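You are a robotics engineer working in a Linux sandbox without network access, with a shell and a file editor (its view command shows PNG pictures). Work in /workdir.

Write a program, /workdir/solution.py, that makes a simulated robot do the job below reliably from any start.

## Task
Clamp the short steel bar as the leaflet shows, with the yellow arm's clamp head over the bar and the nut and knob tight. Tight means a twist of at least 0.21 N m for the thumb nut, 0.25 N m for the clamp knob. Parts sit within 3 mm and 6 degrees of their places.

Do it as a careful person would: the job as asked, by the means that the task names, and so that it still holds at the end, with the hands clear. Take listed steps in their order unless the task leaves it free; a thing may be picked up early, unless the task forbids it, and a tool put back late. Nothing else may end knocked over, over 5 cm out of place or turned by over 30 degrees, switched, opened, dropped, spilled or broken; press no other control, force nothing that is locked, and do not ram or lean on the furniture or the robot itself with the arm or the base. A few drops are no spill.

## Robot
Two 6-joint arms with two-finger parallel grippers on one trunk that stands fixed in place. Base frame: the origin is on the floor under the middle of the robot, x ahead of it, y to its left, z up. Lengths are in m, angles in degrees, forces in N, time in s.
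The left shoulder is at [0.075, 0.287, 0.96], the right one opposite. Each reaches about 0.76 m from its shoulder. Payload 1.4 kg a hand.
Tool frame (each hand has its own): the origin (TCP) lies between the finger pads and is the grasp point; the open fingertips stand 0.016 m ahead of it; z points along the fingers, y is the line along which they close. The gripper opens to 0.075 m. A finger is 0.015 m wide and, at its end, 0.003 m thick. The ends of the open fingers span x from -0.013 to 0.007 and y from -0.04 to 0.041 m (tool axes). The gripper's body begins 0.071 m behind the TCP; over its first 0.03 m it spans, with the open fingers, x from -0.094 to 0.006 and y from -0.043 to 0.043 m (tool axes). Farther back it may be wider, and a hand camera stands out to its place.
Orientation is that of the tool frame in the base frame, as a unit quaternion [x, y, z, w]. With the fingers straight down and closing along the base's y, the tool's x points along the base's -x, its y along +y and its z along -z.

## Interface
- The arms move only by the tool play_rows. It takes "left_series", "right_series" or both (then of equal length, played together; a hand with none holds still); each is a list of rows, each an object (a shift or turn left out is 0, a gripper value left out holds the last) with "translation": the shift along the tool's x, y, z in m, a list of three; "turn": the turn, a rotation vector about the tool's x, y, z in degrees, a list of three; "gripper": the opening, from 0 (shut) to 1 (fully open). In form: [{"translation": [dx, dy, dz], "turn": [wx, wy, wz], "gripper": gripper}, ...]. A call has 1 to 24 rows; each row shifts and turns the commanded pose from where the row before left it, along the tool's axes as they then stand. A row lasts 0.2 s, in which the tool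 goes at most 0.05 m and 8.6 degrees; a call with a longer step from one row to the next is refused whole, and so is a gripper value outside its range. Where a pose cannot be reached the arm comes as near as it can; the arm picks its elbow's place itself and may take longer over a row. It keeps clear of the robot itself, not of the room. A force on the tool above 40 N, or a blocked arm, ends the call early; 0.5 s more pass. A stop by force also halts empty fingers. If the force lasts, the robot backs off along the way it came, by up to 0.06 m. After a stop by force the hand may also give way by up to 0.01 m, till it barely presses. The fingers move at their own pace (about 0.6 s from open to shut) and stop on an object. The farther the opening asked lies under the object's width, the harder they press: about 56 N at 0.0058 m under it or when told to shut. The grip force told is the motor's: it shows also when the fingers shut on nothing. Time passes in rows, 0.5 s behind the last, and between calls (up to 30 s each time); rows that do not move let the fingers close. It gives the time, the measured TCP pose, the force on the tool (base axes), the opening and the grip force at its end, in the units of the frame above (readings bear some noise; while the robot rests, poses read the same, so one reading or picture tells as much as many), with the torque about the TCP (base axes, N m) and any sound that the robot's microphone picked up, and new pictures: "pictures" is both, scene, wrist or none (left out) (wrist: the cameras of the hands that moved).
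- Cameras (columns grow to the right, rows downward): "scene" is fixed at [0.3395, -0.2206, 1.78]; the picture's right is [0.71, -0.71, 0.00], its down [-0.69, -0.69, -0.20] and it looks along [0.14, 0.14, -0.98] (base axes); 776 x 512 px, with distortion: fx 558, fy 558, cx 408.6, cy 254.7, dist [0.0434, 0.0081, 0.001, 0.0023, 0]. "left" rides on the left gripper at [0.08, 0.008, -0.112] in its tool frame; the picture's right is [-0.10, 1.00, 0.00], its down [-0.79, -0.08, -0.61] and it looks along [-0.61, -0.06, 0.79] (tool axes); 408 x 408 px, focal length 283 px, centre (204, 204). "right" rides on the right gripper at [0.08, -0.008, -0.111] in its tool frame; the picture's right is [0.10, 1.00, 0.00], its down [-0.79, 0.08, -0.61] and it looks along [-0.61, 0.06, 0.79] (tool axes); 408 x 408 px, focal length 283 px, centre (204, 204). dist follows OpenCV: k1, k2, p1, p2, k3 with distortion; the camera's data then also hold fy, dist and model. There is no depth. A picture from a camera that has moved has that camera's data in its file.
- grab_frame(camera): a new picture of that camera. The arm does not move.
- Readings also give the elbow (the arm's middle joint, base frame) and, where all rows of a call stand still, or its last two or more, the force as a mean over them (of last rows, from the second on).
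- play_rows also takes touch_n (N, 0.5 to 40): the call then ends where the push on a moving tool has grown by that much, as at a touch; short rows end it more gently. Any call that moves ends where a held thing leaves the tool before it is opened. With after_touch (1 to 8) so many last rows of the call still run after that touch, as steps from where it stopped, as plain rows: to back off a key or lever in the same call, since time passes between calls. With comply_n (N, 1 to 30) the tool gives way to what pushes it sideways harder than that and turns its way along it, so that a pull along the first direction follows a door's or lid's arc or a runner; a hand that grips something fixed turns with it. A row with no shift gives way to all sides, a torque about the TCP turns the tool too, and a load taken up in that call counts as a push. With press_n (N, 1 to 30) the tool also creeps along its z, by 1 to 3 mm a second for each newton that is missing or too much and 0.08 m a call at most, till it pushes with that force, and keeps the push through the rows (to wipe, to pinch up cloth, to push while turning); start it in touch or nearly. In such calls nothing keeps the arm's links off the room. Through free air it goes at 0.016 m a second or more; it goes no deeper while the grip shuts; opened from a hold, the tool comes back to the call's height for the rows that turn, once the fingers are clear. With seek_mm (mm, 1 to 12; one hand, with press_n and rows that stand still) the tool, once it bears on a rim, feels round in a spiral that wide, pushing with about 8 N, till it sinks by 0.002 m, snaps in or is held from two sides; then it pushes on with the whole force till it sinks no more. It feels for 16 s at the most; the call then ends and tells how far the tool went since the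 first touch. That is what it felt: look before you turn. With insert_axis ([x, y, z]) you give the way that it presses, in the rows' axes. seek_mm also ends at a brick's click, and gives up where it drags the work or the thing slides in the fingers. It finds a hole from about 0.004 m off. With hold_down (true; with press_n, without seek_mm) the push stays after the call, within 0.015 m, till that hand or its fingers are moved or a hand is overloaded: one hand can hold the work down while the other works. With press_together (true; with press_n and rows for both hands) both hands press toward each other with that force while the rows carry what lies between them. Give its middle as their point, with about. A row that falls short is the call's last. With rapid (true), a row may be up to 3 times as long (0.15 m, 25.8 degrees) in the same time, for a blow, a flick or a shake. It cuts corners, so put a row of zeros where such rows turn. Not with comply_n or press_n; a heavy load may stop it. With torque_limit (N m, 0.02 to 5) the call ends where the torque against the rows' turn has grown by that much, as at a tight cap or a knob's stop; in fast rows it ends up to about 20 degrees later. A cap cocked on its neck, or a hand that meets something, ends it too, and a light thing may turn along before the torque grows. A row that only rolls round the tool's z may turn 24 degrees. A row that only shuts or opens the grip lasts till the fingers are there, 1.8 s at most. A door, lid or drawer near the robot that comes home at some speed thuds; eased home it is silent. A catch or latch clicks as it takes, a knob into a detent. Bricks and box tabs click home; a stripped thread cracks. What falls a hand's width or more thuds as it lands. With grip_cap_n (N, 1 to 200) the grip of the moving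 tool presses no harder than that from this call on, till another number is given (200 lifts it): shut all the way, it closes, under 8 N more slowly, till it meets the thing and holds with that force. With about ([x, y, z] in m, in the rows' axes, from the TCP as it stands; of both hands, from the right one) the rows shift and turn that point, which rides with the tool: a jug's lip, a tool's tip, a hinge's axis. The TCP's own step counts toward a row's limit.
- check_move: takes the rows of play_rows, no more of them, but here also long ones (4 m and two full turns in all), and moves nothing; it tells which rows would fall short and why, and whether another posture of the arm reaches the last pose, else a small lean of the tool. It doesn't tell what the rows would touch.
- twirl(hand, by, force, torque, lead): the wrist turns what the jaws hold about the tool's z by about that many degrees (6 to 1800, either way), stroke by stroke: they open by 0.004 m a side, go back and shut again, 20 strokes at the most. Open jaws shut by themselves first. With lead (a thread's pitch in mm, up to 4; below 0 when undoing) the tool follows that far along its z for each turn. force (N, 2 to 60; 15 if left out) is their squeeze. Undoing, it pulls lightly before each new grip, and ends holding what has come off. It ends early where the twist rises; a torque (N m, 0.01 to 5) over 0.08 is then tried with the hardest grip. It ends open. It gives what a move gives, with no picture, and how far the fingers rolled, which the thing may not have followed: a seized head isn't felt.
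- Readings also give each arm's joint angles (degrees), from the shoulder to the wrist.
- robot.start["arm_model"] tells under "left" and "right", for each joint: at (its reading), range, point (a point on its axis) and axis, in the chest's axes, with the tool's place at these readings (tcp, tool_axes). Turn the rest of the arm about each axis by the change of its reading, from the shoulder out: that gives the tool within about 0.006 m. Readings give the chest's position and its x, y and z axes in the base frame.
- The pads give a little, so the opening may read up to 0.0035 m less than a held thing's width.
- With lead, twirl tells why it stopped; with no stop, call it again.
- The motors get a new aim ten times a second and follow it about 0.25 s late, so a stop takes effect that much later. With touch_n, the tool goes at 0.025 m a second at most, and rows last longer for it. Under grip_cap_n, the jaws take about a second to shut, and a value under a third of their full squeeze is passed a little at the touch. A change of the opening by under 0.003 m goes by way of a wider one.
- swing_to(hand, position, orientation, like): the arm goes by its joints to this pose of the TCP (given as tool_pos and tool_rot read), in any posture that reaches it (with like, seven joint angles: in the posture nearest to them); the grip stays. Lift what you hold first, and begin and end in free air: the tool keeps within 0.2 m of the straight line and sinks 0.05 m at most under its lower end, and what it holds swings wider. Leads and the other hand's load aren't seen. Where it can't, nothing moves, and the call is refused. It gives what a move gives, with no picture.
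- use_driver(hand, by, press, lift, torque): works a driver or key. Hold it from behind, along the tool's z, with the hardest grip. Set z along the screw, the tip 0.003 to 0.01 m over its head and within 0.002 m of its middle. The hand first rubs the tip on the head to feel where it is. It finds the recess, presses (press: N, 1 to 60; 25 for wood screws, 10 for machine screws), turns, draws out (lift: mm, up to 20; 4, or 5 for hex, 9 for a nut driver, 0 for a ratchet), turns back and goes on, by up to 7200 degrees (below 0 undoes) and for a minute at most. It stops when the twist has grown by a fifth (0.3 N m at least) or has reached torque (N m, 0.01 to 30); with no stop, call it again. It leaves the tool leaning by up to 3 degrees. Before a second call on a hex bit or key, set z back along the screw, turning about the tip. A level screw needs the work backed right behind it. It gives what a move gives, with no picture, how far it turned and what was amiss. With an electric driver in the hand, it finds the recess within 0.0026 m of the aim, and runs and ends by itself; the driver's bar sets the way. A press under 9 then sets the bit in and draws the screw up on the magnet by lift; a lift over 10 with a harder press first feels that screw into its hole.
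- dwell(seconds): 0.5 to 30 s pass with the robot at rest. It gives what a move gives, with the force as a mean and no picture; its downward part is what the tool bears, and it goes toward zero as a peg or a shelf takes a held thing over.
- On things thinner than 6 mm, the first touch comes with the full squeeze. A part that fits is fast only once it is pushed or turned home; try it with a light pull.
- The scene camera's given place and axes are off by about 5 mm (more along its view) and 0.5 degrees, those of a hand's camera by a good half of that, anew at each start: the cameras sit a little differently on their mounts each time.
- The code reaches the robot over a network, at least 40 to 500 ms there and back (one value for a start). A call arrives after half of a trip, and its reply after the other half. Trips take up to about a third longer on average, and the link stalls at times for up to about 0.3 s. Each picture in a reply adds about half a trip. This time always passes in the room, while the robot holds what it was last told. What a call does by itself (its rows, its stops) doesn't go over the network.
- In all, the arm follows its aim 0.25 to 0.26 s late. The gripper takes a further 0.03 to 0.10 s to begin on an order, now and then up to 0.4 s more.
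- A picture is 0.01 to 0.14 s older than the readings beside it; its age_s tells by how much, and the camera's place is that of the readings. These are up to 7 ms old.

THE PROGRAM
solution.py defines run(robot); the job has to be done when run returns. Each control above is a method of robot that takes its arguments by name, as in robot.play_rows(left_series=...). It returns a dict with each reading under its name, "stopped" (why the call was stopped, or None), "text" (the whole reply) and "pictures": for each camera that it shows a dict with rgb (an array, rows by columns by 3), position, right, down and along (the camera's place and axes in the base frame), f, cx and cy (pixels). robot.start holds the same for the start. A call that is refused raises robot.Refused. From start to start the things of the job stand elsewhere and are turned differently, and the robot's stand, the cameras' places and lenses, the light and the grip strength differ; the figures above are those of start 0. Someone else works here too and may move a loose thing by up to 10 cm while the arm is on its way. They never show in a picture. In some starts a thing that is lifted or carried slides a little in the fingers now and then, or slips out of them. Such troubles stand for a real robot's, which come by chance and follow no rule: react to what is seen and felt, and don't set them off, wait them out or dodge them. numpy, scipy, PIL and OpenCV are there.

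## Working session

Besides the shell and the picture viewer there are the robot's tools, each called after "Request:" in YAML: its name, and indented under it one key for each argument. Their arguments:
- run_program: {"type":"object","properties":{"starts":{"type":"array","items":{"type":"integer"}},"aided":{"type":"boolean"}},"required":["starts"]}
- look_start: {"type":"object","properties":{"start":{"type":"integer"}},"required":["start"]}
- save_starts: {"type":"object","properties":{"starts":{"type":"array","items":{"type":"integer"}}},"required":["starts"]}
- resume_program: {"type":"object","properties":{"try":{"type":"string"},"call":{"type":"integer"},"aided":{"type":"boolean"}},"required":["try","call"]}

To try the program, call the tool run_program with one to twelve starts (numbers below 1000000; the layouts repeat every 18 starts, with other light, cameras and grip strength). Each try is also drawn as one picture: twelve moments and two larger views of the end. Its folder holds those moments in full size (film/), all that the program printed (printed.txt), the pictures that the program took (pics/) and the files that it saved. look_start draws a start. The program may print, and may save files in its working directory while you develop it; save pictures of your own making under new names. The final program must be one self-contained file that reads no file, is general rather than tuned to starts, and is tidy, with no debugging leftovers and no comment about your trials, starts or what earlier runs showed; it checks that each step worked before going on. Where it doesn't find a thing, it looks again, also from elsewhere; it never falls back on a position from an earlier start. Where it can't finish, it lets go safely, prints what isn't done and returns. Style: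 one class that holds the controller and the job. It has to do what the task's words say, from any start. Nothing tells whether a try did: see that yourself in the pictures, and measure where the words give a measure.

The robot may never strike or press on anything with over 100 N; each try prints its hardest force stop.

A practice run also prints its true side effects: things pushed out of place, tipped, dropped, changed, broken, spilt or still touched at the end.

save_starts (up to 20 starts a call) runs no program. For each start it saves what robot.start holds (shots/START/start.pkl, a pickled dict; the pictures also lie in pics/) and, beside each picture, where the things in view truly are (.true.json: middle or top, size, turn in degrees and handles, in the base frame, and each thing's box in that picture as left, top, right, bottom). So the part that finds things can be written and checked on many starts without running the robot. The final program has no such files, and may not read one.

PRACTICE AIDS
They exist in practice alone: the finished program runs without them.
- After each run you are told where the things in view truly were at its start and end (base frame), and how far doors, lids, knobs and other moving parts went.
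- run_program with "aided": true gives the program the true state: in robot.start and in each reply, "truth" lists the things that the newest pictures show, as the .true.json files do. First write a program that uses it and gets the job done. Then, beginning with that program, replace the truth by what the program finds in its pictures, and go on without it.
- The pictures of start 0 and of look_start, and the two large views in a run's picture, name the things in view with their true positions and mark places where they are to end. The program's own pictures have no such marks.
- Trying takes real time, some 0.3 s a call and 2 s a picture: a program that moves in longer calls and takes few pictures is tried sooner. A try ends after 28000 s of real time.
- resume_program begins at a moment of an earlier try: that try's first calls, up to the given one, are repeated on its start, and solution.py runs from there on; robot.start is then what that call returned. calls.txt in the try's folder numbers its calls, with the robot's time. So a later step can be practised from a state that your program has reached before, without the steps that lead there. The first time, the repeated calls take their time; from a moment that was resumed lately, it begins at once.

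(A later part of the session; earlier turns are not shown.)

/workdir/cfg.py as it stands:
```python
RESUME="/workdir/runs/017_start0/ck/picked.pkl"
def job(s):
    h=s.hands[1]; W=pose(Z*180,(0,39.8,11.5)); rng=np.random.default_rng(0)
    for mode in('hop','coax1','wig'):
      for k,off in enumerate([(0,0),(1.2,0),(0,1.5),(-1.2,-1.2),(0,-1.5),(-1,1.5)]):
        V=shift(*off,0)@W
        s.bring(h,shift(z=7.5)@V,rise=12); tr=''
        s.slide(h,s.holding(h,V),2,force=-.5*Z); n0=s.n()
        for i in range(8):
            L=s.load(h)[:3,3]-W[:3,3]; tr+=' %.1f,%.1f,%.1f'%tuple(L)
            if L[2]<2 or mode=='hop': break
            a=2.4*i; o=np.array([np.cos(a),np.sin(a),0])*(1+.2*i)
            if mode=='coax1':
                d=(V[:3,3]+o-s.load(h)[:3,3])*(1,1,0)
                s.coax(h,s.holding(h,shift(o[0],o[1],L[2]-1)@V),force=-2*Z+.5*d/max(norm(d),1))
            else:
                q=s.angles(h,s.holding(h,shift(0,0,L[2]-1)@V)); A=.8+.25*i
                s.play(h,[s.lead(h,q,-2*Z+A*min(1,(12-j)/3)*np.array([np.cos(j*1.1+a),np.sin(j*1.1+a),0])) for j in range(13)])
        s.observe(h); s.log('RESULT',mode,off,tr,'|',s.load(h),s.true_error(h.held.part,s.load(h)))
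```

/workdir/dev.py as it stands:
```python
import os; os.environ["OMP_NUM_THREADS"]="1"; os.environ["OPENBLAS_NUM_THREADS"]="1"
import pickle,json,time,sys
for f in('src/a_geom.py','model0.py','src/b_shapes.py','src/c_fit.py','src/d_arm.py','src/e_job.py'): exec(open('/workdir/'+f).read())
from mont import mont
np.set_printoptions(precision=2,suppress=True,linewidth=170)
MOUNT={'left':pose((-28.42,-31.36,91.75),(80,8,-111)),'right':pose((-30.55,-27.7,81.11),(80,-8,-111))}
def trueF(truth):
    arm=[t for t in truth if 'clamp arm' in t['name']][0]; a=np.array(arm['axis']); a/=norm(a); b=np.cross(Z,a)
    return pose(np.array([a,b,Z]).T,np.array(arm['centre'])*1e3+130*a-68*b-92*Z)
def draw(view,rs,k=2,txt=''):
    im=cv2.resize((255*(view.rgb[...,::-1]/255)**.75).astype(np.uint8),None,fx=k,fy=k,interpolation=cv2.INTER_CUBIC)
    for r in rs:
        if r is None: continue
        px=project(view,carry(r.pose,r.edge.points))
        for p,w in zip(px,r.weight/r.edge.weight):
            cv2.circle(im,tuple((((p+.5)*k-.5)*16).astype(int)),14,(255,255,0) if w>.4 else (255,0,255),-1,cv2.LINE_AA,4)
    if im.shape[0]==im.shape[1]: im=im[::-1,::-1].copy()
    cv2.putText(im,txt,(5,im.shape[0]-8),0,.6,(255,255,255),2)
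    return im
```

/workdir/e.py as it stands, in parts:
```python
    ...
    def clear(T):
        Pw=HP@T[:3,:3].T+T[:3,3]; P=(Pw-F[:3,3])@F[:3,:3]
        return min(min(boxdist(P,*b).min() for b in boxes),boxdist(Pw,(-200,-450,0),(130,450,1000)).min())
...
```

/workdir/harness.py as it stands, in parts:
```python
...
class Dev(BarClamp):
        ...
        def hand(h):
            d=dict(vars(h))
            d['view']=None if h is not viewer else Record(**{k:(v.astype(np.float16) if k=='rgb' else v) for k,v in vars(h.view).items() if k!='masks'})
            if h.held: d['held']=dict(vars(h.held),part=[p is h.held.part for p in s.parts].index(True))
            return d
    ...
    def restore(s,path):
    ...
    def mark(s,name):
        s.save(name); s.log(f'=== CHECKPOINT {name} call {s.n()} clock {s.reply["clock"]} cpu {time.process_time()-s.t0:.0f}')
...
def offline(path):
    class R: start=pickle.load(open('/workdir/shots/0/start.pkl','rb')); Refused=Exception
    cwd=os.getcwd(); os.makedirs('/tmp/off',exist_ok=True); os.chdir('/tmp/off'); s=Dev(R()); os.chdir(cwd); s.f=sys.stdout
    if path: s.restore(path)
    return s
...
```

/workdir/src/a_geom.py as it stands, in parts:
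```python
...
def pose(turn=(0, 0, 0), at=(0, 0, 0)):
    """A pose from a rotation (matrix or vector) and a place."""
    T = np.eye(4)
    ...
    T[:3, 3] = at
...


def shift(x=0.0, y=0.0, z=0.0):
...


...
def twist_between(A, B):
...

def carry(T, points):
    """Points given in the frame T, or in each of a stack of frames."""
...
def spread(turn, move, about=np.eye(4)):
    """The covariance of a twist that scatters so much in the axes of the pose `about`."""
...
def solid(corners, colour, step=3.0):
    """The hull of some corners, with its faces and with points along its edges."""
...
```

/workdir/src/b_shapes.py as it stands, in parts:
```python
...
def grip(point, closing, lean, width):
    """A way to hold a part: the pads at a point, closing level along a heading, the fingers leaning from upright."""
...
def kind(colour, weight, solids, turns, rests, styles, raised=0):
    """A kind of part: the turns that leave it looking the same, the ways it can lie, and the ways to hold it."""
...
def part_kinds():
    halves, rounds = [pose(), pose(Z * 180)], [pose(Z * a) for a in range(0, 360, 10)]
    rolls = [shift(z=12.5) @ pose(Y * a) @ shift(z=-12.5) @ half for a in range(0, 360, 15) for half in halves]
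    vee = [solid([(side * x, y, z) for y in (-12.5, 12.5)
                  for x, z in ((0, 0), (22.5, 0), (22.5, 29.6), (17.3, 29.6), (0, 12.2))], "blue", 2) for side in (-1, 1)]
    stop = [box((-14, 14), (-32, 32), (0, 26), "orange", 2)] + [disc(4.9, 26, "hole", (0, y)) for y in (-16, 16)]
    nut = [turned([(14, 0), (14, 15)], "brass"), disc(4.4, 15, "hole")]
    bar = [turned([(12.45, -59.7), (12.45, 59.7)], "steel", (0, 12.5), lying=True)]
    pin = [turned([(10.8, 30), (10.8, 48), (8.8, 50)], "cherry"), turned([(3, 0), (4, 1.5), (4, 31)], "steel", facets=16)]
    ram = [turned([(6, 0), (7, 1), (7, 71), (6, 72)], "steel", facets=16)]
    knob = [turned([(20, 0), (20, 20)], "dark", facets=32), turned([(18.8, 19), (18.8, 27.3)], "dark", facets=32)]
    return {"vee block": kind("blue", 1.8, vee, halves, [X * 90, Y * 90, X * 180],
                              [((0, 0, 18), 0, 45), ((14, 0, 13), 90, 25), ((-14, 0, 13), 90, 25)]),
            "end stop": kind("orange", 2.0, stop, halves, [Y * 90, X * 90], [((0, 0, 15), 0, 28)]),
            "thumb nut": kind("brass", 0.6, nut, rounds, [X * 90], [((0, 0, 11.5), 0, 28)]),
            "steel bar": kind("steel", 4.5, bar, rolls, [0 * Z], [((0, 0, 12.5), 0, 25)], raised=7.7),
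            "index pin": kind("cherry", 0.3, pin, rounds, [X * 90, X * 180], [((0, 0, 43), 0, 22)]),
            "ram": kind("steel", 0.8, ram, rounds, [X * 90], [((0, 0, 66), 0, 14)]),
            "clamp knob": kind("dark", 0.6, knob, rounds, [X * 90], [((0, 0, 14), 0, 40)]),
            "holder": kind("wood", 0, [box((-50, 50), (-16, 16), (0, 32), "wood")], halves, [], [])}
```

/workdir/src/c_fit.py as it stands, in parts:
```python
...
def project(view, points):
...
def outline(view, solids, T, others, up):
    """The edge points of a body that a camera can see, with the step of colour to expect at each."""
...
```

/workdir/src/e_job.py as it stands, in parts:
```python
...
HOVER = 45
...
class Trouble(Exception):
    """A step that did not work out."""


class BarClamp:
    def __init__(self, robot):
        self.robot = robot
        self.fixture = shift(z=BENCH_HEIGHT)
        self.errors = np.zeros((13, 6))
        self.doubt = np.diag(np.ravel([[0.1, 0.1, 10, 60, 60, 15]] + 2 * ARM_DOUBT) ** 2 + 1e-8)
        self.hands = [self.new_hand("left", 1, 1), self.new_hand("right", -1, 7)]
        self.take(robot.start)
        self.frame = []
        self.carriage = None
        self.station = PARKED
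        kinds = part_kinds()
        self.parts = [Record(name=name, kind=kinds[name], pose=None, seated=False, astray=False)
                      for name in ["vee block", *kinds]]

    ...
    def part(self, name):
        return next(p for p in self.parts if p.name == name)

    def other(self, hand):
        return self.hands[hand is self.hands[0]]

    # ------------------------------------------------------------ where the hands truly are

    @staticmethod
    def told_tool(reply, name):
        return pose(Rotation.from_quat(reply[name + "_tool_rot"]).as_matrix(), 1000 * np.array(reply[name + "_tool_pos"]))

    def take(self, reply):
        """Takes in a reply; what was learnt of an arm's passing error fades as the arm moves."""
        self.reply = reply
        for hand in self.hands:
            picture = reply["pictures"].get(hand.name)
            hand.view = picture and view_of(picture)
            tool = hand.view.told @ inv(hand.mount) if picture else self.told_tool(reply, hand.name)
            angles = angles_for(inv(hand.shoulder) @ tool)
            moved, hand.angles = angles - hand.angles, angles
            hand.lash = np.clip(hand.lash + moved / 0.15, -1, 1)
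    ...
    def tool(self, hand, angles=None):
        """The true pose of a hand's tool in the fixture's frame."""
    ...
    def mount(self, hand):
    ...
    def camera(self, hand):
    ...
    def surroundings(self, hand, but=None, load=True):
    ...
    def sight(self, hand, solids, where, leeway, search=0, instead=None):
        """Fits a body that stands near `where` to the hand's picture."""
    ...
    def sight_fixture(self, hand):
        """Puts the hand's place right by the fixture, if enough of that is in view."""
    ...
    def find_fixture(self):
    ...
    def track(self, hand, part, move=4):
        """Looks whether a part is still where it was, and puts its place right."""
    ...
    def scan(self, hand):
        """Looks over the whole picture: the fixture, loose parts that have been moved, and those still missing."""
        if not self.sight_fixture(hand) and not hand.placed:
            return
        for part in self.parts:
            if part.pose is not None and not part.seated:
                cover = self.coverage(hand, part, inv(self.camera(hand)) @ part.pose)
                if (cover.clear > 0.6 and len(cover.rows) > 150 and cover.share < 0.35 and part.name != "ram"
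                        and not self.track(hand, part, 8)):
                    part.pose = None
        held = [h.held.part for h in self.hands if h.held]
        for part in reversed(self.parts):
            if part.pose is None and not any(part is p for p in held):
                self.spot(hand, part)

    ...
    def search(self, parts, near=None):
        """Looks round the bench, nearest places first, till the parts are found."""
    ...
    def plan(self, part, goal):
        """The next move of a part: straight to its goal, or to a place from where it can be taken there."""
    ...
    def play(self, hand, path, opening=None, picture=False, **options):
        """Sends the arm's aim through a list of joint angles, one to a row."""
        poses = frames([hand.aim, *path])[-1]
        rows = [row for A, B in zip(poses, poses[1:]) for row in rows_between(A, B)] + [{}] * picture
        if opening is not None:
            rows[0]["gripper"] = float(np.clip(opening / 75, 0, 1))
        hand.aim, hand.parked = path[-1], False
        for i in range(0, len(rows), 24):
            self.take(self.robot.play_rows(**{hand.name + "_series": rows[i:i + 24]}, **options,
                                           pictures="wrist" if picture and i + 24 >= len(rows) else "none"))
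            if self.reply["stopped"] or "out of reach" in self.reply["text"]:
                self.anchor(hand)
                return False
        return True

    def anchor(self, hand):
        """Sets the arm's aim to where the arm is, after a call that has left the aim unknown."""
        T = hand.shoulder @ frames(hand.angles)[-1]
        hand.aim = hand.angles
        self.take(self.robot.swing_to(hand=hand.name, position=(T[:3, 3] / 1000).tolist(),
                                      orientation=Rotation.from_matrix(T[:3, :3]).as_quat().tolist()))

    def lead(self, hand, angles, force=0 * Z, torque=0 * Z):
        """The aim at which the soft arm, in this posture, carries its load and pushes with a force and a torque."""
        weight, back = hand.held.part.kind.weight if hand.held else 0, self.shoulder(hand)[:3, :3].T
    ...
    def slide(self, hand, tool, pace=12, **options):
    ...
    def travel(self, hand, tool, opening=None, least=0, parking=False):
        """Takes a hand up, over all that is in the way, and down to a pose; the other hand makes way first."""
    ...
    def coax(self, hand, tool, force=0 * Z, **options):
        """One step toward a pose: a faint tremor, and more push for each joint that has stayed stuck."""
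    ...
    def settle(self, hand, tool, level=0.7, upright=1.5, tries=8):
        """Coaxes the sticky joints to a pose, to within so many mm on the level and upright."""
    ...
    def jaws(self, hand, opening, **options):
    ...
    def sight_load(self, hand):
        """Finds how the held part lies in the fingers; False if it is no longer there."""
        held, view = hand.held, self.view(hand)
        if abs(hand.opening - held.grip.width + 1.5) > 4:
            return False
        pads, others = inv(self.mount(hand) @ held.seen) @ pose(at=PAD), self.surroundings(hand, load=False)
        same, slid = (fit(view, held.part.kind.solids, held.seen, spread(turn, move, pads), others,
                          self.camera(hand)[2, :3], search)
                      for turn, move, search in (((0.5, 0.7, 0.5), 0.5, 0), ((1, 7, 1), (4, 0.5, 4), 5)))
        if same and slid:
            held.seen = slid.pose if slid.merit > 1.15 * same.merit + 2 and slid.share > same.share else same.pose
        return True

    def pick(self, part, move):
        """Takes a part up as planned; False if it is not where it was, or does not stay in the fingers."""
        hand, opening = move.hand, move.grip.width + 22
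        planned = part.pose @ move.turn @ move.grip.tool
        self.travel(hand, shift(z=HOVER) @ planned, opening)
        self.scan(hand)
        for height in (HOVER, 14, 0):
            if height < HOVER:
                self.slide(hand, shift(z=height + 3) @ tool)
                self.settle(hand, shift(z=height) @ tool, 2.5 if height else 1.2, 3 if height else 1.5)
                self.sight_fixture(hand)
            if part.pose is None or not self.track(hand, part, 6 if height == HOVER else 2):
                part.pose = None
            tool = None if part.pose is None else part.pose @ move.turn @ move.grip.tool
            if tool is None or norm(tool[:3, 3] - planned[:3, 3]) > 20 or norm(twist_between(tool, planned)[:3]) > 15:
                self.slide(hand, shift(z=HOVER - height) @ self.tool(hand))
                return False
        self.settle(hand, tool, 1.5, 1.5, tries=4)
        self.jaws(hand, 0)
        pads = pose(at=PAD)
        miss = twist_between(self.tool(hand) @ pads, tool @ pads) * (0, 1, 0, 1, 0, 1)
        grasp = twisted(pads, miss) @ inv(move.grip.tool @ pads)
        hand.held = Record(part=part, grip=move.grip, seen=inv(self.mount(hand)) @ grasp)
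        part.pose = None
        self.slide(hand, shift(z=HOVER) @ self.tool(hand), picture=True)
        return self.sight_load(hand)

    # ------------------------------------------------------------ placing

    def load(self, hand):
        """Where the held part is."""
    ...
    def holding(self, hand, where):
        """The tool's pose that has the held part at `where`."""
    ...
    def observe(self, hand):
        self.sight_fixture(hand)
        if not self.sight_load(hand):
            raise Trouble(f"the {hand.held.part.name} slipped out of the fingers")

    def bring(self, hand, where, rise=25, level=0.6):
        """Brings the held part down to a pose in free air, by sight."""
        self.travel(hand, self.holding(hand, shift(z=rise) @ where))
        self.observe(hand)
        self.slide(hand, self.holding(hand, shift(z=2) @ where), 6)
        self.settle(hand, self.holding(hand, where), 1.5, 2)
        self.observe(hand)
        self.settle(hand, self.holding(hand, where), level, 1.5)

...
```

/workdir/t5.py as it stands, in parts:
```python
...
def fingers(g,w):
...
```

View /workdir/start0/pics/000_scene.png

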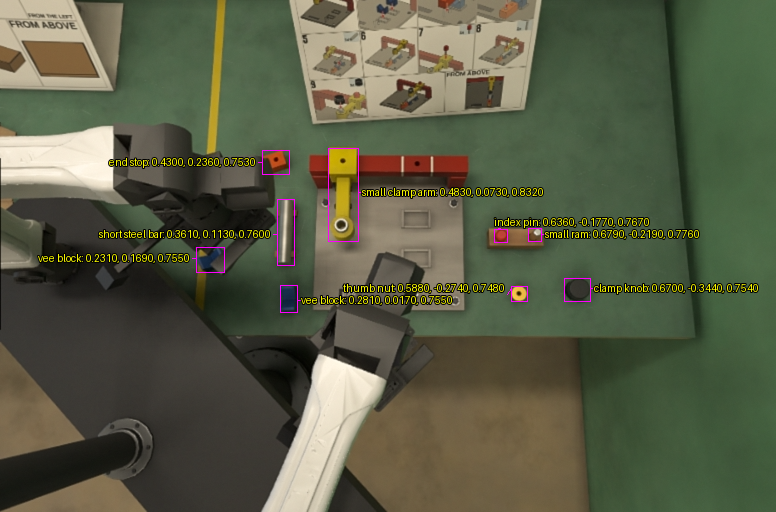

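```bash
cd /workdir && python3 -c "
import json
d=json.load(open('shots/0/pics/000_scene.true.json')) if __import__('os').path.exists('shots/0/pics/000_scene.true.json') else None
import glob; print(glob.glob('shots/0/*')+glob.glob('shots/0/*/*'))
for t in (d['things'] if isinstance(d,dict) else d): print(t)
"; ls runs/021_start0/ck | head -50; grep RESULT runs/021_start0/out.txt | cut -c1-250
```

```text
['shots/0/start.pkl', 'shots/0/pics', 'shots/0/pics/000_scene.png', 'shots/0/pics/000_left.json', 'shots/0/pics/000_left.png', 'shots/0/pics/000_scene.json', 'shots/0/pics/000_scene.true.json', 'shots/0/pics/000_right.true.json', 'shots/0/pics/000_right.png', 'shots/0/pics/000_left.true.json', 'shots/0/pics/000_right.json']
{'name': 'vee block', 'centre': [0.281, 0.017, 0.755], 'size': [0.045, 0.025, 0.03], 'yaw': 48.0, 'tilt': 0, 'foot_top_z': [0.74, 0.77], 'box': [280, 285, 297, 312]}
{'name': 'vee block', 'centre': [0.231, 0.169, 0.755], 'size': [0.045, 0.025, 0.03], 'yaw': -17.0, 'tilt': 0, 'foot_top_z': [0.74, 0.77], 'box': [196, 247, 224, 272]}
{'name': 'end stop', 'centre': [0.43, 0.236, 0.753], 'size': [0.028, 0.064, 0.026], 'yaw': -115.0, 'tilt': 0, 'foot_top_z': [0.74, 0.766], 'box': [262, 150, 289, 174]}
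{'name': 'short steel bar', 'centre': [0.361, 0.113, 0.76], 'size': [0.025, 0.12, 0.025], 'yaw': -45.0, 'tilt': 4, 'foot_top_z': [0.747, 0.774], 'box': [277, 199, 294, 265]}
{'name': 'index pin', 'centre': [0.636, -0.177, 0.767], 'size': [0.022, 0.022, 0.05], 'yaw': -45.0, 'tilt': 0, 'foot_top_z': [0.742, 0.792], 'box': [494, 229, 507, 242]}
{'name': 'small ram', 'centre': [0.679, -0.219, 0.776], 'size': [0.014, 0.014, 0.072], 'yaw': -45.0, 'tilt': 0, 'foot_top_z': [0.74, 0.812], 'box': [528, 228, 541, 241]}
{'name': 'thumb nut', 'centre': [0.588, -0.274, 0.748], 'size': [0.028, 0.028, 0.015], 'yaw': -10.0, 'tilt': 0, 'foot_top_z': [0.74, 0.755], 'box': [511, 286, 527, 301]}
{'name': 'clamp knob', 'centre': [0.67, -0.344, 0.754], 'size': [0.04, 0.04, 0.028], 'yaw': -77.0, 'tilt': 0, 'foot_top_z': [0.74, 0.769], 'box': [564, 278, 590, 301]}
{'name': 'small clamp arm', 'centre': [0.483, 0.073, 0.832], 'handles': [[0.474, 0.064, 0.832]], 'moves': 'slides', 'axis': [0.71, -0.71, 0.0], 'now': 0.0, 'shut_open': [0.0, 0.164], 'box': [328, 148, 358, 241]}
end.pkl
v0016r.pkl
v0019r.pkl
v0024r.pkl
v0025r.pkl
v0031r.pkl
v0035r.pkl
v0036r.pkl
v0039r.pkl
v0049r.pkl
v0050r.pkl
v0053r.pkl
v0061r.pkl
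v0062r.pkl
v0067r.pkl
v0070r.pkl
v0071r.pkl
v0073r.pkl
v0083r.pkl
v0084r.pkl
v0086r.pkl
v0093r.pkl
v0094r.pkl
v0097r.pkl
v0105r.pkl
v0106r.pkl
v0110r.pkl
v0121r.pkl
v0122r.pkl
v0127r.pkl
v0145r.pkl
v0146r.pkl
v0151r.pkl
v0159r.pkl
v0160r.pkl
v0165r.pkl
v0176r.pkl
v0177r.pkl
v0183r.pkl
v0193r.pkl
v0194r.pkl
v0204r.pkl
v0208r.pkl
v0209r.pkl
v0219r.pkl
v0229r.pkl
v0230r.pkl
v0238r.pkl
v0256r.pkl
v0257r.pkl
RESULT hop [0,0]  -0.4,-1.3,0.8 | <-0.1 38.3 12.5 y180 t0> true [-0.6 37.6 27. ] y0 t1 err [0.4 0.8 0.3]
RESULT hop [1.20,0]  0.8,-0.5,1.6 | <0.4 39.0 12.5 y-180 t0> true [ 0.8 37.6 27. ] y1 t1 err [-0.5  1.4  0.3]
RESULT hop [0,1.50]  -0.3,-0.1,-0.1 | <-0.1 39.9 11.9 y180 t0> true [-0.6 37.6 27. ] y0 t1 err [ 0.4  2.3 -0.3]
RESULT hop [-1.20,-1.20]  -1.4,-1.4,5.0 | <-1.5 37.5 16.9 y-180 t0> true [-1.3 35.5 32. ] y1 t1 err [-0.2  2.1 -0.3]
RESULT hop [0,-1.50]  -0.1,-1.3,4.8 | <0.4 37.7 16.9 y-180 t0> true [ 0.8 36.2 32. ] y1 t1 err [-0.5  1.5 -0.3]
RESULT hop [-1,1.50]  -1.4,1.7,4.7 | <-1.5 40.5 16.8 y180 t0> true [-2. 39. 32.] y1 t1 err [ 0.5  1.5 -0.4]
RESULT coax1 [0,0]  -0.4,-0.3,0.6 | <-0.1 39.2 12.4 y-180 t0> true [-0.6 37.6 27. ] y1 t1 err [0.5 1.6 0.2]
RESULT coax1 [1.20,0]  0.5,-0.3,0.7 | <0.4 39.4 12.4 y-180 t0> true [ 0.8 37.6 27. ] y1 t2 err [-0.4  1.8  0.2]
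RESULT coax1 [0,1.50]  -0.4,0.7,3.4 0.2,-0.2,1.2 | <-0.2 39.5 12.6 y180 t0> true [-0.6 37.6 28. ] y1 t1 err [ 0.4  2.  -0.6]
RESULT coax1 [-1.20,-1.20]  -2.0,-0.9,5.4 -1.6,-0.8,5.3 -2.3,-0.8,5.0 -1.7,-1.2,4.8 -2.5,-1.8,5.3 -2.5,-1.9,5.2 -2.3,-2.1,5.0 -2.2,-0.3,4.6 | <-0.1 39.4 12.2 y-180 t1> true [-0.6 37.6 27. ] y1 t2 err [ 0.3  1.6 -0. ]
RESULT coax1 [0,-1.50]  -0.9,-1.6,4.7 -0.2,-1.8,5.1 -1.7,-0.8,4.0 -0.7,-0.6,0.5 | <-0.1 39.3 12.9 y180 t1> true [-0.6 37.6 28. ] y1 t2 err [ 0.4  1.5 -0.3]
RESULT coax1 [-1,1.50]  -0.6,0.3,3.6 -0.6,-0.2,1.4 | <-0.1 39.3 12.7 y180 t0> true [-0.6 37.6 28. ] y0 t1 err [ 0.4  1.8 -0.5]
RESULT wig [0,0]  -0.6,-0.3,0.5 | <-0.1 39.2 12.3 y180 t1> true [-0.6 37.6 27. ] y1 t1 err [0.4 1.5 0.1]
RESULT wig [1.20,0]  -0.8,0.3,0.5 | <-0.1 39.5 12.3 y-180 t1> true [-0.6 37.6 27. ] y1 t2 err [0.4 1.7 0.1]
RESULT wig [0,1.50]  -0.6,-0.1,0.3 | <-0.1 39.4 12.2 y-180 t0> true [-0.6 37.6 27. ] y1 t1 err [ 0.4  1.7 -0. ]
RESULT wig [-1.20,-1.20]  -1.8,-1.7,5.0 -1.9,-1.2,4.9 -1.8,-1.0,4.7 -1.9,-0.8,4.8 -1.4,-0.4,4.8 -1.0,-0.4,4.8 -1.4,-0.5,3.4 -1.4,-0.6,2.6 | <-0.2 39.4 13.2 y180 t1> true [-0.6 37.6 28. ] y0 t2 err [0.2 1.6 0. ]
RESULT wig [0,-1.50]  -0.1,-2.3,5.2 -0.8,-2.2,5.3 -1.0,-2.0,5.8 -1.1,-2.2,5.4 -1.4,-2.2,5.2 -2.0,-2.4,5.4 -5.3,-1.6,5.4 -5.8,-1.7,5.3 | <-6.7 40.2 17.0 y-180 t1> true [-7.  38.3 32. ] y1 t2 err [ 0.3  1.7 -0.2]
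RESULT wig [-1,1.50]  -0.9,-0.1,0.1 | <-0.2 39.2 12.0 y180 t1> true [-0.6 37.6 27. ] y0 t1 err [ 0.3  1.6 -0.2]
```

```bash
cd /workdir && cat > t9.py <<'EOF'
from harness import *
s=offline(sys.argv[1]); h=[h for h in s.hands if h.view is not None][0]
v=h.view; k=6
def show(s,h,box=None,k=6,out='v/a.png'):
    v=h.view
    im=cv2.resize((255*(v.rgb[...,::-1]/255)**.6).astype(np.uint8),None,fx=k,fy=k,interpolation=cv2.INTER_CUBIC)
    bs=s.surroundings(h); up=s.camera(h)[2,:3]
    for i,(so,T) in enumerate(bs):
        if not len(so) or so[0].colour=='hand': continue
        try: e=outline(v,so,T,bs[:i]+bs[i+1:],up)
        except Exception: continue
        for p in project(v,carry(T,e.points)): cv2.circle(im,tuple((((p+.5)*k-.5)*16).astype(int)),24,(255,255,0),-1,cv2.LINE_AA,4)
    px=project(v,carry(h.held.seen,h.held.part.kind.middle)) if box is None else np.array(box)
    r=int(500/k)
    x,y=px.astype(int); im=im[max(0,(y-r)*k):(y+r)*k,max(0,(x-r)*k):(x+r)*k][::-1,::-1]
    cv2.imwrite(out,im)
show(s,h)
EOF
python3 t9.py runs/021_start0/ck/v0073r.pkl
```

```text
(no output)
```

View /workdir/v/a.png

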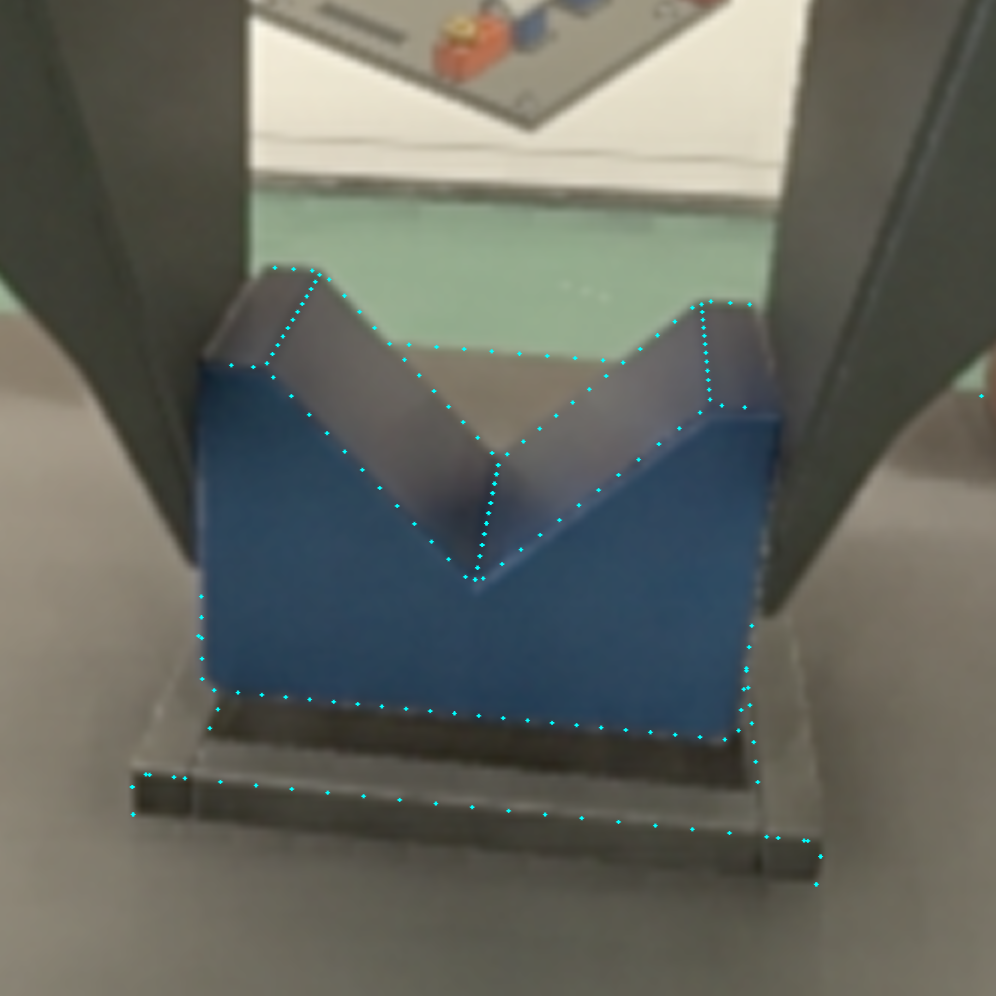

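```bash
cd /workdir && cat > t10.py <<'EOF'
from harness import *
import glob
s=offline(None); s.log=lambda *a:None
def vee(d,dz=None):
    dz=d if dz is None else dz
    return [solid([(side * x, y, z) for y in (-12.5+d, 12.5-d)
                  for x, z in ((0, dz), (22.5-d, dz), (22.5-d, 30-dz), (17.5+d*.4, 30-dz), (0, 12.5-1.4*dz))], "blue", 2) for side in (-1, 1)]
V={'old':None,'0':vee(0),'.2':vee(.2),'.3':vee(.3),'.4':vee(.4)}
res={k:[] for k in V}
old=s.parts[0].kind.solids
for f in sorted(glob.glob('runs/021_start0/ck/v*.pkl'))[:60]:
    s.restore(f); h=s.hands[1]
    L=s.load(h)
    if L[2,3]>13.5: continue
    for k,so in V.items():
        T=h.held.seen
        for i in range(4):
            r=fit(h.view,so or old,T,spread(1,1.5),s.surroundings(h,load=False),s.camera(h)[2,:3]); T=r.pose
        res[k].append(np.r_[(s.camera(h)@T)[:3,3],r.share,twist_between(inv(h.held.grip.tool),s.mount(h)@T)[3:]])
for k in V: print(k,len(res[k]),np.mean(res[k],0),np.std(res[k],0))
EOF
python3 t10.py
```

```text
old 14 [-0.12 40.57 11.88  0.39  0.11 -4.65 -1.2 ] [0.17 0.26 0.38 0.01 0.1  0.26 0.1 ]
0 14 [-0.13 40.55 11.61  0.38  0.12 -4.63 -1.47] [0.16 0.42 0.43 0.01 0.12 0.45 0.2 ]
.2 14 [-0.03 38.99 12.64  0.37  0.03 -3.08 -0.42] [0.18 0.5  0.4  0.01 0.11 0.52 0.21]
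.3 14 [-0.04 38.25 13.11  0.36  0.06 -2.34  0.06] [0.19 0.59 0.4  0.01 0.1  0.59 0.22]
.4 14 [-0.06 37.45 13.61  0.36  0.08 -1.56  0.57] [0.19 0.49 0.42 0.01 0.1  0.45 0.17]
```

```bash
cd /workdir && python3 - <<'EOF'
import re
p='src/b_shapes.py'; s=open(p).read()
s=s.replace('''    vee = [solid([(side * x, y, z) for y in (-12.5, 12.5)
                  for x, z in ((0, 0), (22.5, 0), (22.5, 29.6), (17.3, 29.6), (0, 12.2))], "blue", 2) for side in (-1, 1)]''','''    vee = [solid([(side * x, y, z) for y in (-12.2, 12.2)
                  for x, z in ((0, 0.5), (22.2, 0.5), (22.2, 29.9), (17.6, 29.9), (0, 12.3))], "blue", 2) for side in (-1, 1)]''')
open(p,'w').write(s)
p='src/e_job.py'; s=open(p).read()
i=s.index('    def bring(self')
s=s[:i]+'''    def poise(self, hand, where, level=0.6):
        """Brings the held part to a pose in free air near by, by sight."""
        off = (where - self.load(hand))[:3, 3]
        if norm(off) > 3:
            self.slide(hand, self.holding(hand, shift(z=1.5) @ where), 6)
        self.settle(hand, self.holding(hand, where), 1.5, 2)
        self.observe(hand)
        self.settle(hand, self.holding(hand, where), level, 1.5)

    def bring(self, hand, where):
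        self.travel(hand, self.holding(hand, where))
        self.observe(hand)

    def sink(self, hand, goal, mouth):
        """Lowers the held part into a close fit that begins so far above its goal; feels round where it catches."""
        for hop in range(4):
            self.poise(hand, shift(z=mouth + 3) @ goal)
            self.slide(hand, self.holding(hand, shift(z=mouth - 5) @ goal), 2, force=-0.5 * Z)
            for step in range(9):
                off = (self.load(hand) - goal)[:3, 3]
                if off[2] < mouth - 2.8:
                    return
                aside = pose(Z * 137.5 * (step + hop))[:3, 0] * (1 + 0.2 * step)
                way = (aside - off) * (1, 1, 0)
                self.coax(hand, self.holding(hand, shift(*aside[:2], off[2] - 1) @ goal), 0.5 * way / max(norm(way), 1) - 2 * Z)
            self.slide(hand, shift(z=4) @ self.tool(hand), 4)
        raise Trouble(f"the {hand.held.part.name} does not go in")

    def lower(self, hand, goal, mouths=()):
        """Takes the held part to its goal, through the mouths of its fits, till it bears there."""
        self.bring(hand, shift(z=max(mouths, default=0) + 22) @ goal)
        for mouth in mouths:
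            self.sink(hand, goal, mouth)
        if not mouths:
            self.poise(hand, shift(z=4) @ goal, 1)
        self.slide(hand, self.holding(hand, shift(z=-2) @ goal), 3, force=-0.5 * Z)
        for push in (1, 2, 3, 4):
            if (self.load(hand) - goal)[2, 3] > 1:
                self.coax(hand, self.holding(hand, goal), -push * Z)
        self.observe(hand)

    def release(self, hand):
        """Eases the arm, opens the fingers and lifts them clear."""
        held, hand.held = hand.held, None
        held.part.pose = self.camera(hand) @ held.seen
        self.play(hand, [hand.angles])
        self.jaws(hand, held.grip.width + 18)
        self.slide(hand, shift(z=HOVER) @ self.tool(hand), picture=True)
        self.sight_fixture(hand)

    # ------------------------------------------------------------ the job

    def install(self, part, goal, mouths=()):
        for _ in range(8):
            self.search([part])
            move = self.plan(part, goal)
            if self.pick(part, move):
                self.lower(move.hand, move.target, mouths if move.direct else ())
                self.release(move.hand)
                part.pose = move.target
                if self.track(move.hand, part) and move.direct:
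                    part.seated = True
                    return
        raise Trouble(f"the {part.name} is not in its place")
'''
open(p,'w').write(s)
EOF
cat > cfg.py <<'EOF'
def job(s):
    s.find_fixture(); s.search(s.parts); s.mark('found')
    s.install(s.parts[0], shift(0,38,12),[4.5]); s.mark('b1')
    s.install(s.parts[1], shift(0,-38,12),[4.5]); s.mark('b2')
    s.install(s.parts[2], shift(0,-94,12),[35,14]); s.mark('stop')
EOF
```

```text
(no output)
```

Request:
run_program:
  starts: [0]
  aided: true

```text
start 0: the program ran to its end; ended at 123 s after 36 calls; force stops 0; side effects: none; picture: runs/022_start0/film.png
truly, at the start (base frame, m): vee block middle [0.281, 0.017, 0.755], turned 48.0 degrees; vee block middle [0.231, 0.169, 0.755], turned -17.0 degrees; end stop middle [0.43, 0.236, 0.753], turned -115.0 degrees; short steel bar middle [0.361, 0.113, 0.76], turned -45.0 degrees; index pin middle [0.636, -0.177, 0.767], turned -45.0 degrees; small ram middle [0.679, -0.219, 0.776], turned -45.0 degrees; thumb nut middle [0.588, -0.274, 0.748], turned -10.0 degrees; clamp knob middle [0.67, -0.344, 0.754], turned -77.0 degrees; small clamp arm middle [0.483, 0.073, 0.832], slid to 0.0 (shut 0.0, open 0.164)
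truly, at the end (base frame, m): vee block middle [0.287, 0.017, 0.755], turned 54.0 degrees; vee block middle [0.231, 0.169, 0.755], turned -17.0 degrees; end stop middle [0.43, 0.236, 0.753], turned -115.0 degrees; short steel bar middle [0.361, 0.113, 0.76], turned -45.0 degrees; index pin middle [0.636, -0.177, 0.767], turned -45.0 degrees; small ram middle [0.679, -0.219, 0.776], turned -45.0 degrees; thumb nut middle [0.588, -0.274, 0.748], turned -10.0 degrees; clamp knob middle [0.67, -0.344, 0.754], turned -77.0 degrees; small clamp arm middle [0.483, 0.073, 0.832], slid to 0.0 (shut 0.0, open 0.164); leaflet middle [0.77, 0.179, 0.873], turned -41.0 degrees; shaft collar middle [0.155, 0.488, 0.748], turned -45.0 degrees; flat parts box right back ear middle [0.043, 0.549, 0.741], turned to 0.0 degrees (shut 90.0, open 0.0); flat parts box right lid wing middle [0.093, 0.613, 0.741], turned to 0.0 degrees (shut 90.0, open 0.0); flat parts box right side middle [-0.015, 0.492, 0.741], turned to 0.0 degrees (shut 90.0, open 0.0); leaflet middle [0.236, 0.78, 0.873], turned -45.0 degrees
truly, parts that move: small clamp arm slides from 0 (shut) to 164 (open) mm: 0 at the start, 0 to 0 on the way, 0 at the end; flat parts box right back ear turns from 90 (shut) to 0 (open) degrees: 0 at the start, 0 to 0 on the way, 0 at the end; flat parts box right lid wing turns from 90 (shut) to 0 (open) degrees: 0 at the start, 0 to 0 on the way, 0 at the end; flat parts box right side turns from 90 (shut) to 0 (open) degrees: 0 at the start, 0 to 0 on the way, 0 at the end; flat parts box right front ear turns from 90 (shut) to 0 (open) degrees: -0 at the start, -0 to -0 on the way, -0 at the end
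Traceback (most recent call last):
  File "/workdir/harness.py", line 139, in run
    try: g['job'](s)
         ~~~~~~~~^^^
  File "<string>", line 3, in job
  File "/workdir/harness.py", line 112, in g
    try: r=f(s,*a,**k)
           ~^^^^^^^^^^
  File "<string>", line 640, in install
  File "/workdir/harness.py", line 112, in g
    try: r=f(s,*a,**k)
           ~^^^^^^^^^^
  File "<string>", line 343, in search
dev.Trouble: not found: vee block
```

```bash
cd /workdir && ./o . 90
```

```text
/workdir/runs/022_start0
>find_fixture @0
 fix fit(0.61 238) tool moved [9.2 5.1 2.6]
>search [vee block,vee block,end stop,thumb nut] @0
 >look_at [-310    0    0] 340 skip=0 @0
    travel @1 right <78.4 -381.3 289.7 y-156 t7> True
  travel @2 left <-332.6 -14.8 212.3 y-163 t0> True
    fix fit(0.52 128) tool moved [ 2.9  0.1 -0.2]
    = steel bar <-244.5 9.6 7.7 y-0 t0> sh0.35 cov0.97 sc2.67 true [-244.6   10.    20. ] y0 t4 err [ 0.1 -0.4  0.2]
    = end stop <-283.5 145.9 0.0 y110 t0> sh0.61 cov0.88 sc2.36 true [-282.7  145.8   13. ] y-70 t0 err [-0.8  0.2  0. ]
    = vee block <-378.1 -43.2 0.0 y29 t0> sh0.64 cov0.97 sc2.62 true [-376.1  -42.3   15. ] y28 t0 err [-2.1 -0.9  0.2]
    = vee block <-234.0 -115.1 0.0 y93 t0> sh0.70 cov0.93 sc2.57 true [-233.2 -114.4   15. ] y93 t0 err [-0.7 -0.7  0.2]
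 <look_at left 2.1s
 >look_at [200   0   0] 340 skip=0 @2
    travel @3 left <-515.2 133.6 284.5 y-106 t5> True
  travel @4 right <119.1 -100.3 171.6 y-125 t30> True
    fix fit(0.69 117) tool moved [ -5.2 -32.1  -4.9]
    = holder <186.2 1.0 0.0 y0 t0> sh0.77 cov0.88 sc2.57 
    = clamp knob <300.6 -93.4 0.0 y0 t0> sh0.54 cov0.94 sc2.45 true [297.1 -94.6  14. ] y-32 t0 err [ 3.5  1.3 -0.3]
    = ram <216.3 1.2 0.0 y0 t0> sh0.43 cov0.54 sc0.00 true [215.1   0.1  36. ] y0 t0 err [1.2 1.1 0. ]
    = index pin <156.1 1.1 2.0 y0 t0> sh0.62 cov0.91 sc0.00 true [155.   -0.6  27. ] y0 t0 err [1.1 1.7 0. ]
    = thumb nut <191.3 -102.1 -0.0 y0 t0> sh0.44 cov0.76 sc2.02 true [ 189.6 -103.1    8. ] y35 t0 err [ 1.7  1.  -0.5]
 <look_at right 1.7s
<search None 3.8s
=== CHECKPOINT found call 4 clock 14.6 cpu 7
>install vee block <0.0 38.0 12.0 y0 t0> [4.50] @4
 >search [vee block] @4
 >plan vee block <0.0 38.0 12.0 y0 t0> @4
 <plan move(right lean30 w45 cost3.1 to<0.0 38.0 12.0 y180 t0> direct) 0.1s
 >pick vee block move(right lean30 w45 cost3.1 to<0.0 38.0 12.0 y180 t0> direct) @4
  travel @5 right <-228.7 -114.9 69.2 y3 t30> True
    fix fit(0.67 41) tool moved [ 2.7  2.5 -1.1]
    = vee block <-234.0 -115.3 0.0 y94 t0> sh0.68 cov0.99 sc0.00 true [-233.2 -114.4   15. ] y93 t0 err [-0.7 -0.9  0.2]
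  settle True @6 [ 0.1 -2.3  1.6]
   fix fit(0.64 43) tool moved [ 1.4  0.2 -0.1]
    = vee block <-234.0 -115.5 0.0 y94 t0> sh0.63 cov0.98 sc0.00 true [-233.2 -114.4   15. ] y93 t0 err [-0.8 -1.1  0.2]
  settle True @9 [0.1 0.6 0.6]
   fix fit(0.61 42) tool moved [0.2 0.4 0.1]
    = vee block <-234.0 -115.5 0.0 y94 t0> sh0.57 cov0.96 sc0.00 true [-233.2 -114.4   15. ] y93 t0 err [-0.7 -1.   0.2]
  settle True @10 [0.8 0.9 0.2]
  #12 play_rows  <-227.5 -110.2 73.4 y4 t30> F [-0.7 -0.7  0.1] w0.2 stopped in row 6 (right hand): the held thing left the tool; the commanded pose is now the measured one stopped in row 6 (right hand): the held thing l
   #13 swing_to  <-227.8 -110.3 73.6 y4 t30> F [ 0.2 -0.2  0.3] w0.2  
   load <-231.7 -110.0 48.9 y-86 t1> inhand [-0.1 -0.   0.  -0.   0.1 -0.4] w0.2 true [-229.  -110.2   15. ] y99 t0 err [-2.7 -0.1 49.1]
  sight_load False @14 0.0s
 <pick False 3.0s
 >search [vee block] @14
  >look_at [-310    0    0] 340 skip=0 @14
   travel @15 right <-288.7 -94.9 191.3 y-73 t20> True
     fix fit(0.62 113) tool moved [ 0.1  0.4 -1.5]
  <look_at right 0.8s
  >look_at [200   0   0] 340 skip=0 @15
   travel @16 right <117.9 -99.4 171.6 y-126 t30> True
     fix fit(0.69 112) tool moved [-1.   0.6  0.2]
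  <look_at right 0.9s
  >look_at [-60   0   0] 340 skip=0 @16
   travel @17 right <-86.6 -93.5 191.3 y-101 t20> True
     fix fit(0.62 325) tool moved [-0.1 -0.3  0.6]
  <look_at right 0.9s
  >look_at [-310 -110    0] 340 skip=0 @17
   travel @18 right <-294.2 -170.7 205.2 y-68 t10> True
     fix fit(0.68 136) tool moved [-0.4  0.8  0.1]
  <look_at right 0.8s
  >look_at [ 200 -110    0] 340 skip=0 @18
   travel @19 right <127.9 -175.2 191.3 y-133 t20> True
     fix fit(0.67 103) tool moved [-0.5 -0.5  0.2]
  <look_at right 0.9s
  >look_at [ -60 -110    0] 340 skip=0 @19
   travel @20 right <-83.2 -168.3 205.2 y-104 t10> True
     fix fit(0.65 346) tool moved [-0.   0.3  0.7]
  <look_at right 1.0s
  >look_at [-310  120    0] 340 skip=0 @20
     travel @21 right <51.0 -412.7 284.7 y-161 t5> True
   travel @22 left <-327.2 99.1 212.3 y-145 t0> True
     fix fit(0.57 149) tool moved [5.5 0.6 0. ]
  <look_at left 1.0s
  >look_at [200 120   0] 340 skip=0 @22
     travel @23 left <-506.5 143.7 284.4 y-105 t5> True
   travel @24 right <114.0 -11.0 146.6 y-120 t40> True
     fix fit(0.69 115) tool moved [ 0.4  0.4 -0.3]
  <look_at right 0.8s
  >look_at [-60 120   0] 340 skip=0 @24
   travel @25 right <-88.2 -5.8 171.6 y-99 t30> True
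     fix fit(0.62 359) tool moved [-0.1  0.2 -0.2]
  <look_at right 0.9s
  >look_at [-310    0    0] 270 skip=6 @25
   travel @26 right <-294.9 -75.6 124.7 y-73 t30> True
     fix fit(0.59 80) tool moved [0.4 0.3 0.5]
  <look_at right 1.1s
  >look_at [200   0   0] 270 skip=6 @26
   travel @27 right <198.6 -97.4 109.5 y-86 t40> True
     fix fit(0.62 150) tool moved [-0.7  0.5  0.8]
```

```bash
cd /workdir && awk '/^# 11 /,/^# 13 /' runs/022_start0/replies.txt | grep -v "^left\|^chest" | cut -c1-600; ./m 3 0.6 10 14 15
```

```text
# 11 play_rows {"right_series": [{"gripper": 0.0}], "pictures": "none"} 
 clock: 29.6
right_tool_pos: [0.2822, 0.0257, 0.7666]
right_tool_rot: [0.909, -0.33, -0.23, -0.11]
right_wrist_force: [0.2, -0.7, 0.8]
right_mean force: [0.42, -0.28, 1.02]
right_moment: [0.0, 0.0, 0.06]
right_width: 0.0445
right_grip_force: 56.0
right_joint angles: [49.4, 38.6, 0.0, 104.4, 34.2, 60.6, -89.9]
right_elbow: [0.1783, -0.1608, 1.1668]
right joints allow a turn about the tool's z of: [220.0, -20.0]
# 12 play_rows {"right_series": [{"turn": [1.3753222201634245, -0.3763725742356909, -0.9416747034933697], "translation": [-0.009765230538115994, -0.008015852600502625, -0.015250580937576957]}, {"turn": [0.06646830554735213, 0.001560790013865296, -0.042701203094771094], "translation": [-0.005628251131369793, -0.000931114719353559, -0.010131840228544945]}, {"turn": [0.010086931048769347, 0.0016087816343032097, -0.010401833244320605], "translation": [-0.005516150771217923, -0.0005190567919497653, -0.009936995508286259]}, {"turn": [0.0099280474893093, 0.0016171832186415078, -0.010309939150174266],
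 clock: 32.3
right_tool_pos: [0.2857, 0.0279, 0.8162]
right_tool_rot: [0.909, -0.329, -0.227, -0.117]
right_wrist_force: [-0.7, -0.7, 0.1]
right_moment: [0.0, 0.0, 0.0]
right_width: 0.0002
right_grip_force: 43.4
right_joint angles: [49.2, 32.5, 0.0, 101.3, 42.6, 60.6, -90.1]
right_elbow: [0.1646, -0.178, 1.182]
right joints allow a turn about the tool's z of: [220.0, -20.0]
stopped in row 6 (right hand): the held thing left the tool; the commanded pose is now the measured one
# 13 swing_to {"hand": "right", "position": [0.28717435797491564, 0.026672359882065507, 0.816015399917206], "orientation": [0.9091246532904989, -0.3291079245555724, -0.22690416447738726, -0.11702494997637361]} 
```

View /workdir/v/a.png

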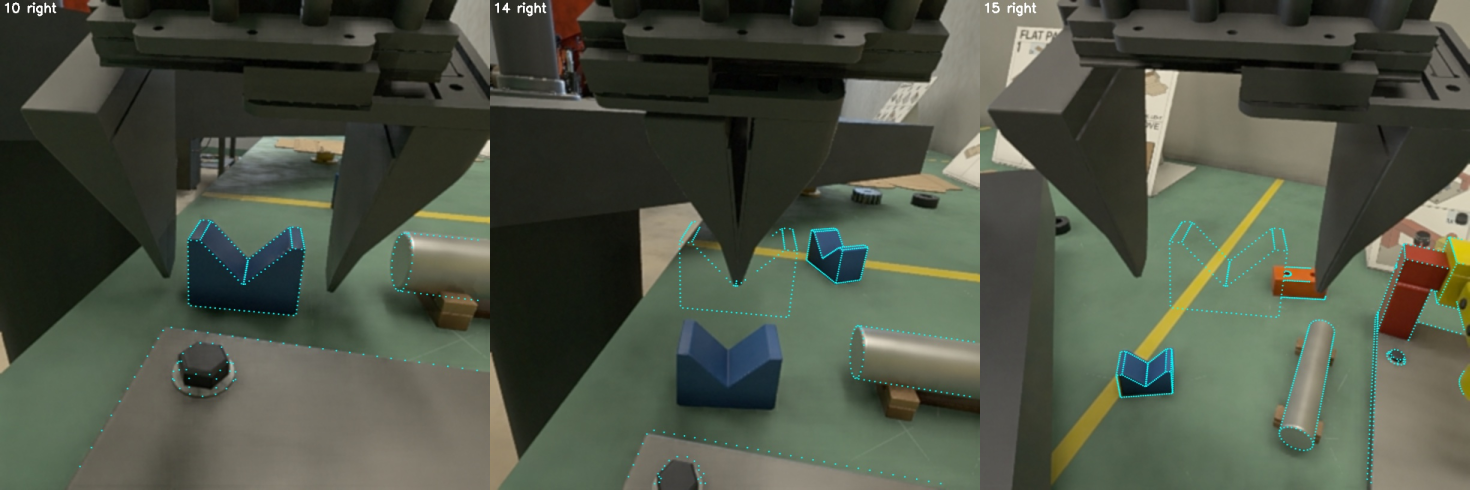

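```bash
cd /workdir && python3 - <<'EOF'
p='src/e_job.py'; s=open(p).read()
s=s.replace('''    """A step that did not work out."""

''','''    """A step that did not work out."""


class Dropped(Trouble):
    """A part has left the fingers."""

''')
s=s.replace('''pose=None, seated=False, astray=False)''','''pose=None, last=None, seated=False, astray=False)''')
s=s.replace('''    @staticmethod
    def floor(point):''','''    @staticmethod
    def lose(part, where):
        part.pose, part.last = None, where[:3, 3] * (1, 1, 0)

    @staticmethod
    def floor(point):''')
s=s.replace('''                        and not self.track(hand, part, 8)):
                    part.pose = None''','''                        and not self.track(hand, part, 8)):
                    self.lose(part, part.pose)''')
s=s.replace('''            if part.pose is None or not self.track(hand, part, 6 if height == HOVER else 2):
                part.pose = None
''','''            if part.pose is not None and not self.track(hand, part, 6 if height == HOVER else 2):
                self.lose(part, part.pose)
''')
s=s.replace('''                self.anchor(hand)
                return False
        return True
''','''                self.anchor(hand)
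                self.check_grip(hand)
                return False
        return True

    def check_grip(self, hand, seen=True):
        held = hand.held
        if held and (not seen or abs(hand.opening - held.grip.width + 1.5) > 4):
            self.lose(held.part, self.load(hand))
            hand.held, held.part.astray = None, True
            self.jaws(hand, 75)
            raise Dropped(f"the {held.part.name} slipped out of the fingers")
''')
s=s.replace('''        """Finds how the held part lies in the fingers; False if it is no longer there."""
        held, view = hand.held, self.view(hand)
        if abs(hand.opening - held.grip.width + 1.5) > 4:
            return False
''','''        """Finds how the held part lies in the fingers."""
        self.check_grip(hand)
        held, view = hand.held, self.view(hand)
''')
s=s.replace('''slid.share > same.share else same.pose
        return True
''','''slid.share > same.share else same.pose
''')
s=s.replace('''        return self.sight_load(hand)
''','''        self.sight_load(hand)
        return True
''')
s=s.replace('''        if not self.sight_load(hand):
            raise Trouble(f"the {hand.held.part.name} slipped out of the fingers")
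''','''        self.sight_load(hand)
''')
s=s.replace('''            self.search([part])
            move = self.plan(part, goal)
            if self.pick(part, move):
                self.lower(move.hand, move.target, mouths if move.direct else ())
                self.release(move.hand)
                part.pose = move.target
                if self.track(move.hand, part) and move.direct:
                    part.seated = True
                    return
''','''            self.search([part], part.last)
            move = self.plan(part, goal)
            try:
                if self.pick(part, move):
                    self.lower(move.hand, move.target, mouths if move.direct else ())
                    self.release(move.hand)
                    part.pose = move.target
                    if self.track(move.hand, part) and move.direct:
                        part.seated = True
                        return
            except Dropped:
                self.scan(move.hand)
''')
open(p,'w').write(s)
EOF
cat > cfg.py <<'EOF'
RESUME="/workdir/runs/022_start0/ck/found.pkl"
def job(s):
    for p in s.parts: p.last=None
    s.install(s.parts[0], shift(0,38,12),[4.5]); s.mark('b1')
    s.install(s.parts[1], shift(0,-38,12),[4.5]); s.mark('b2')
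    s.install(s.parts[2], shift(0,-94,12),[35,14]); s.mark('stop')
EOF
```

```text
(no output)
```

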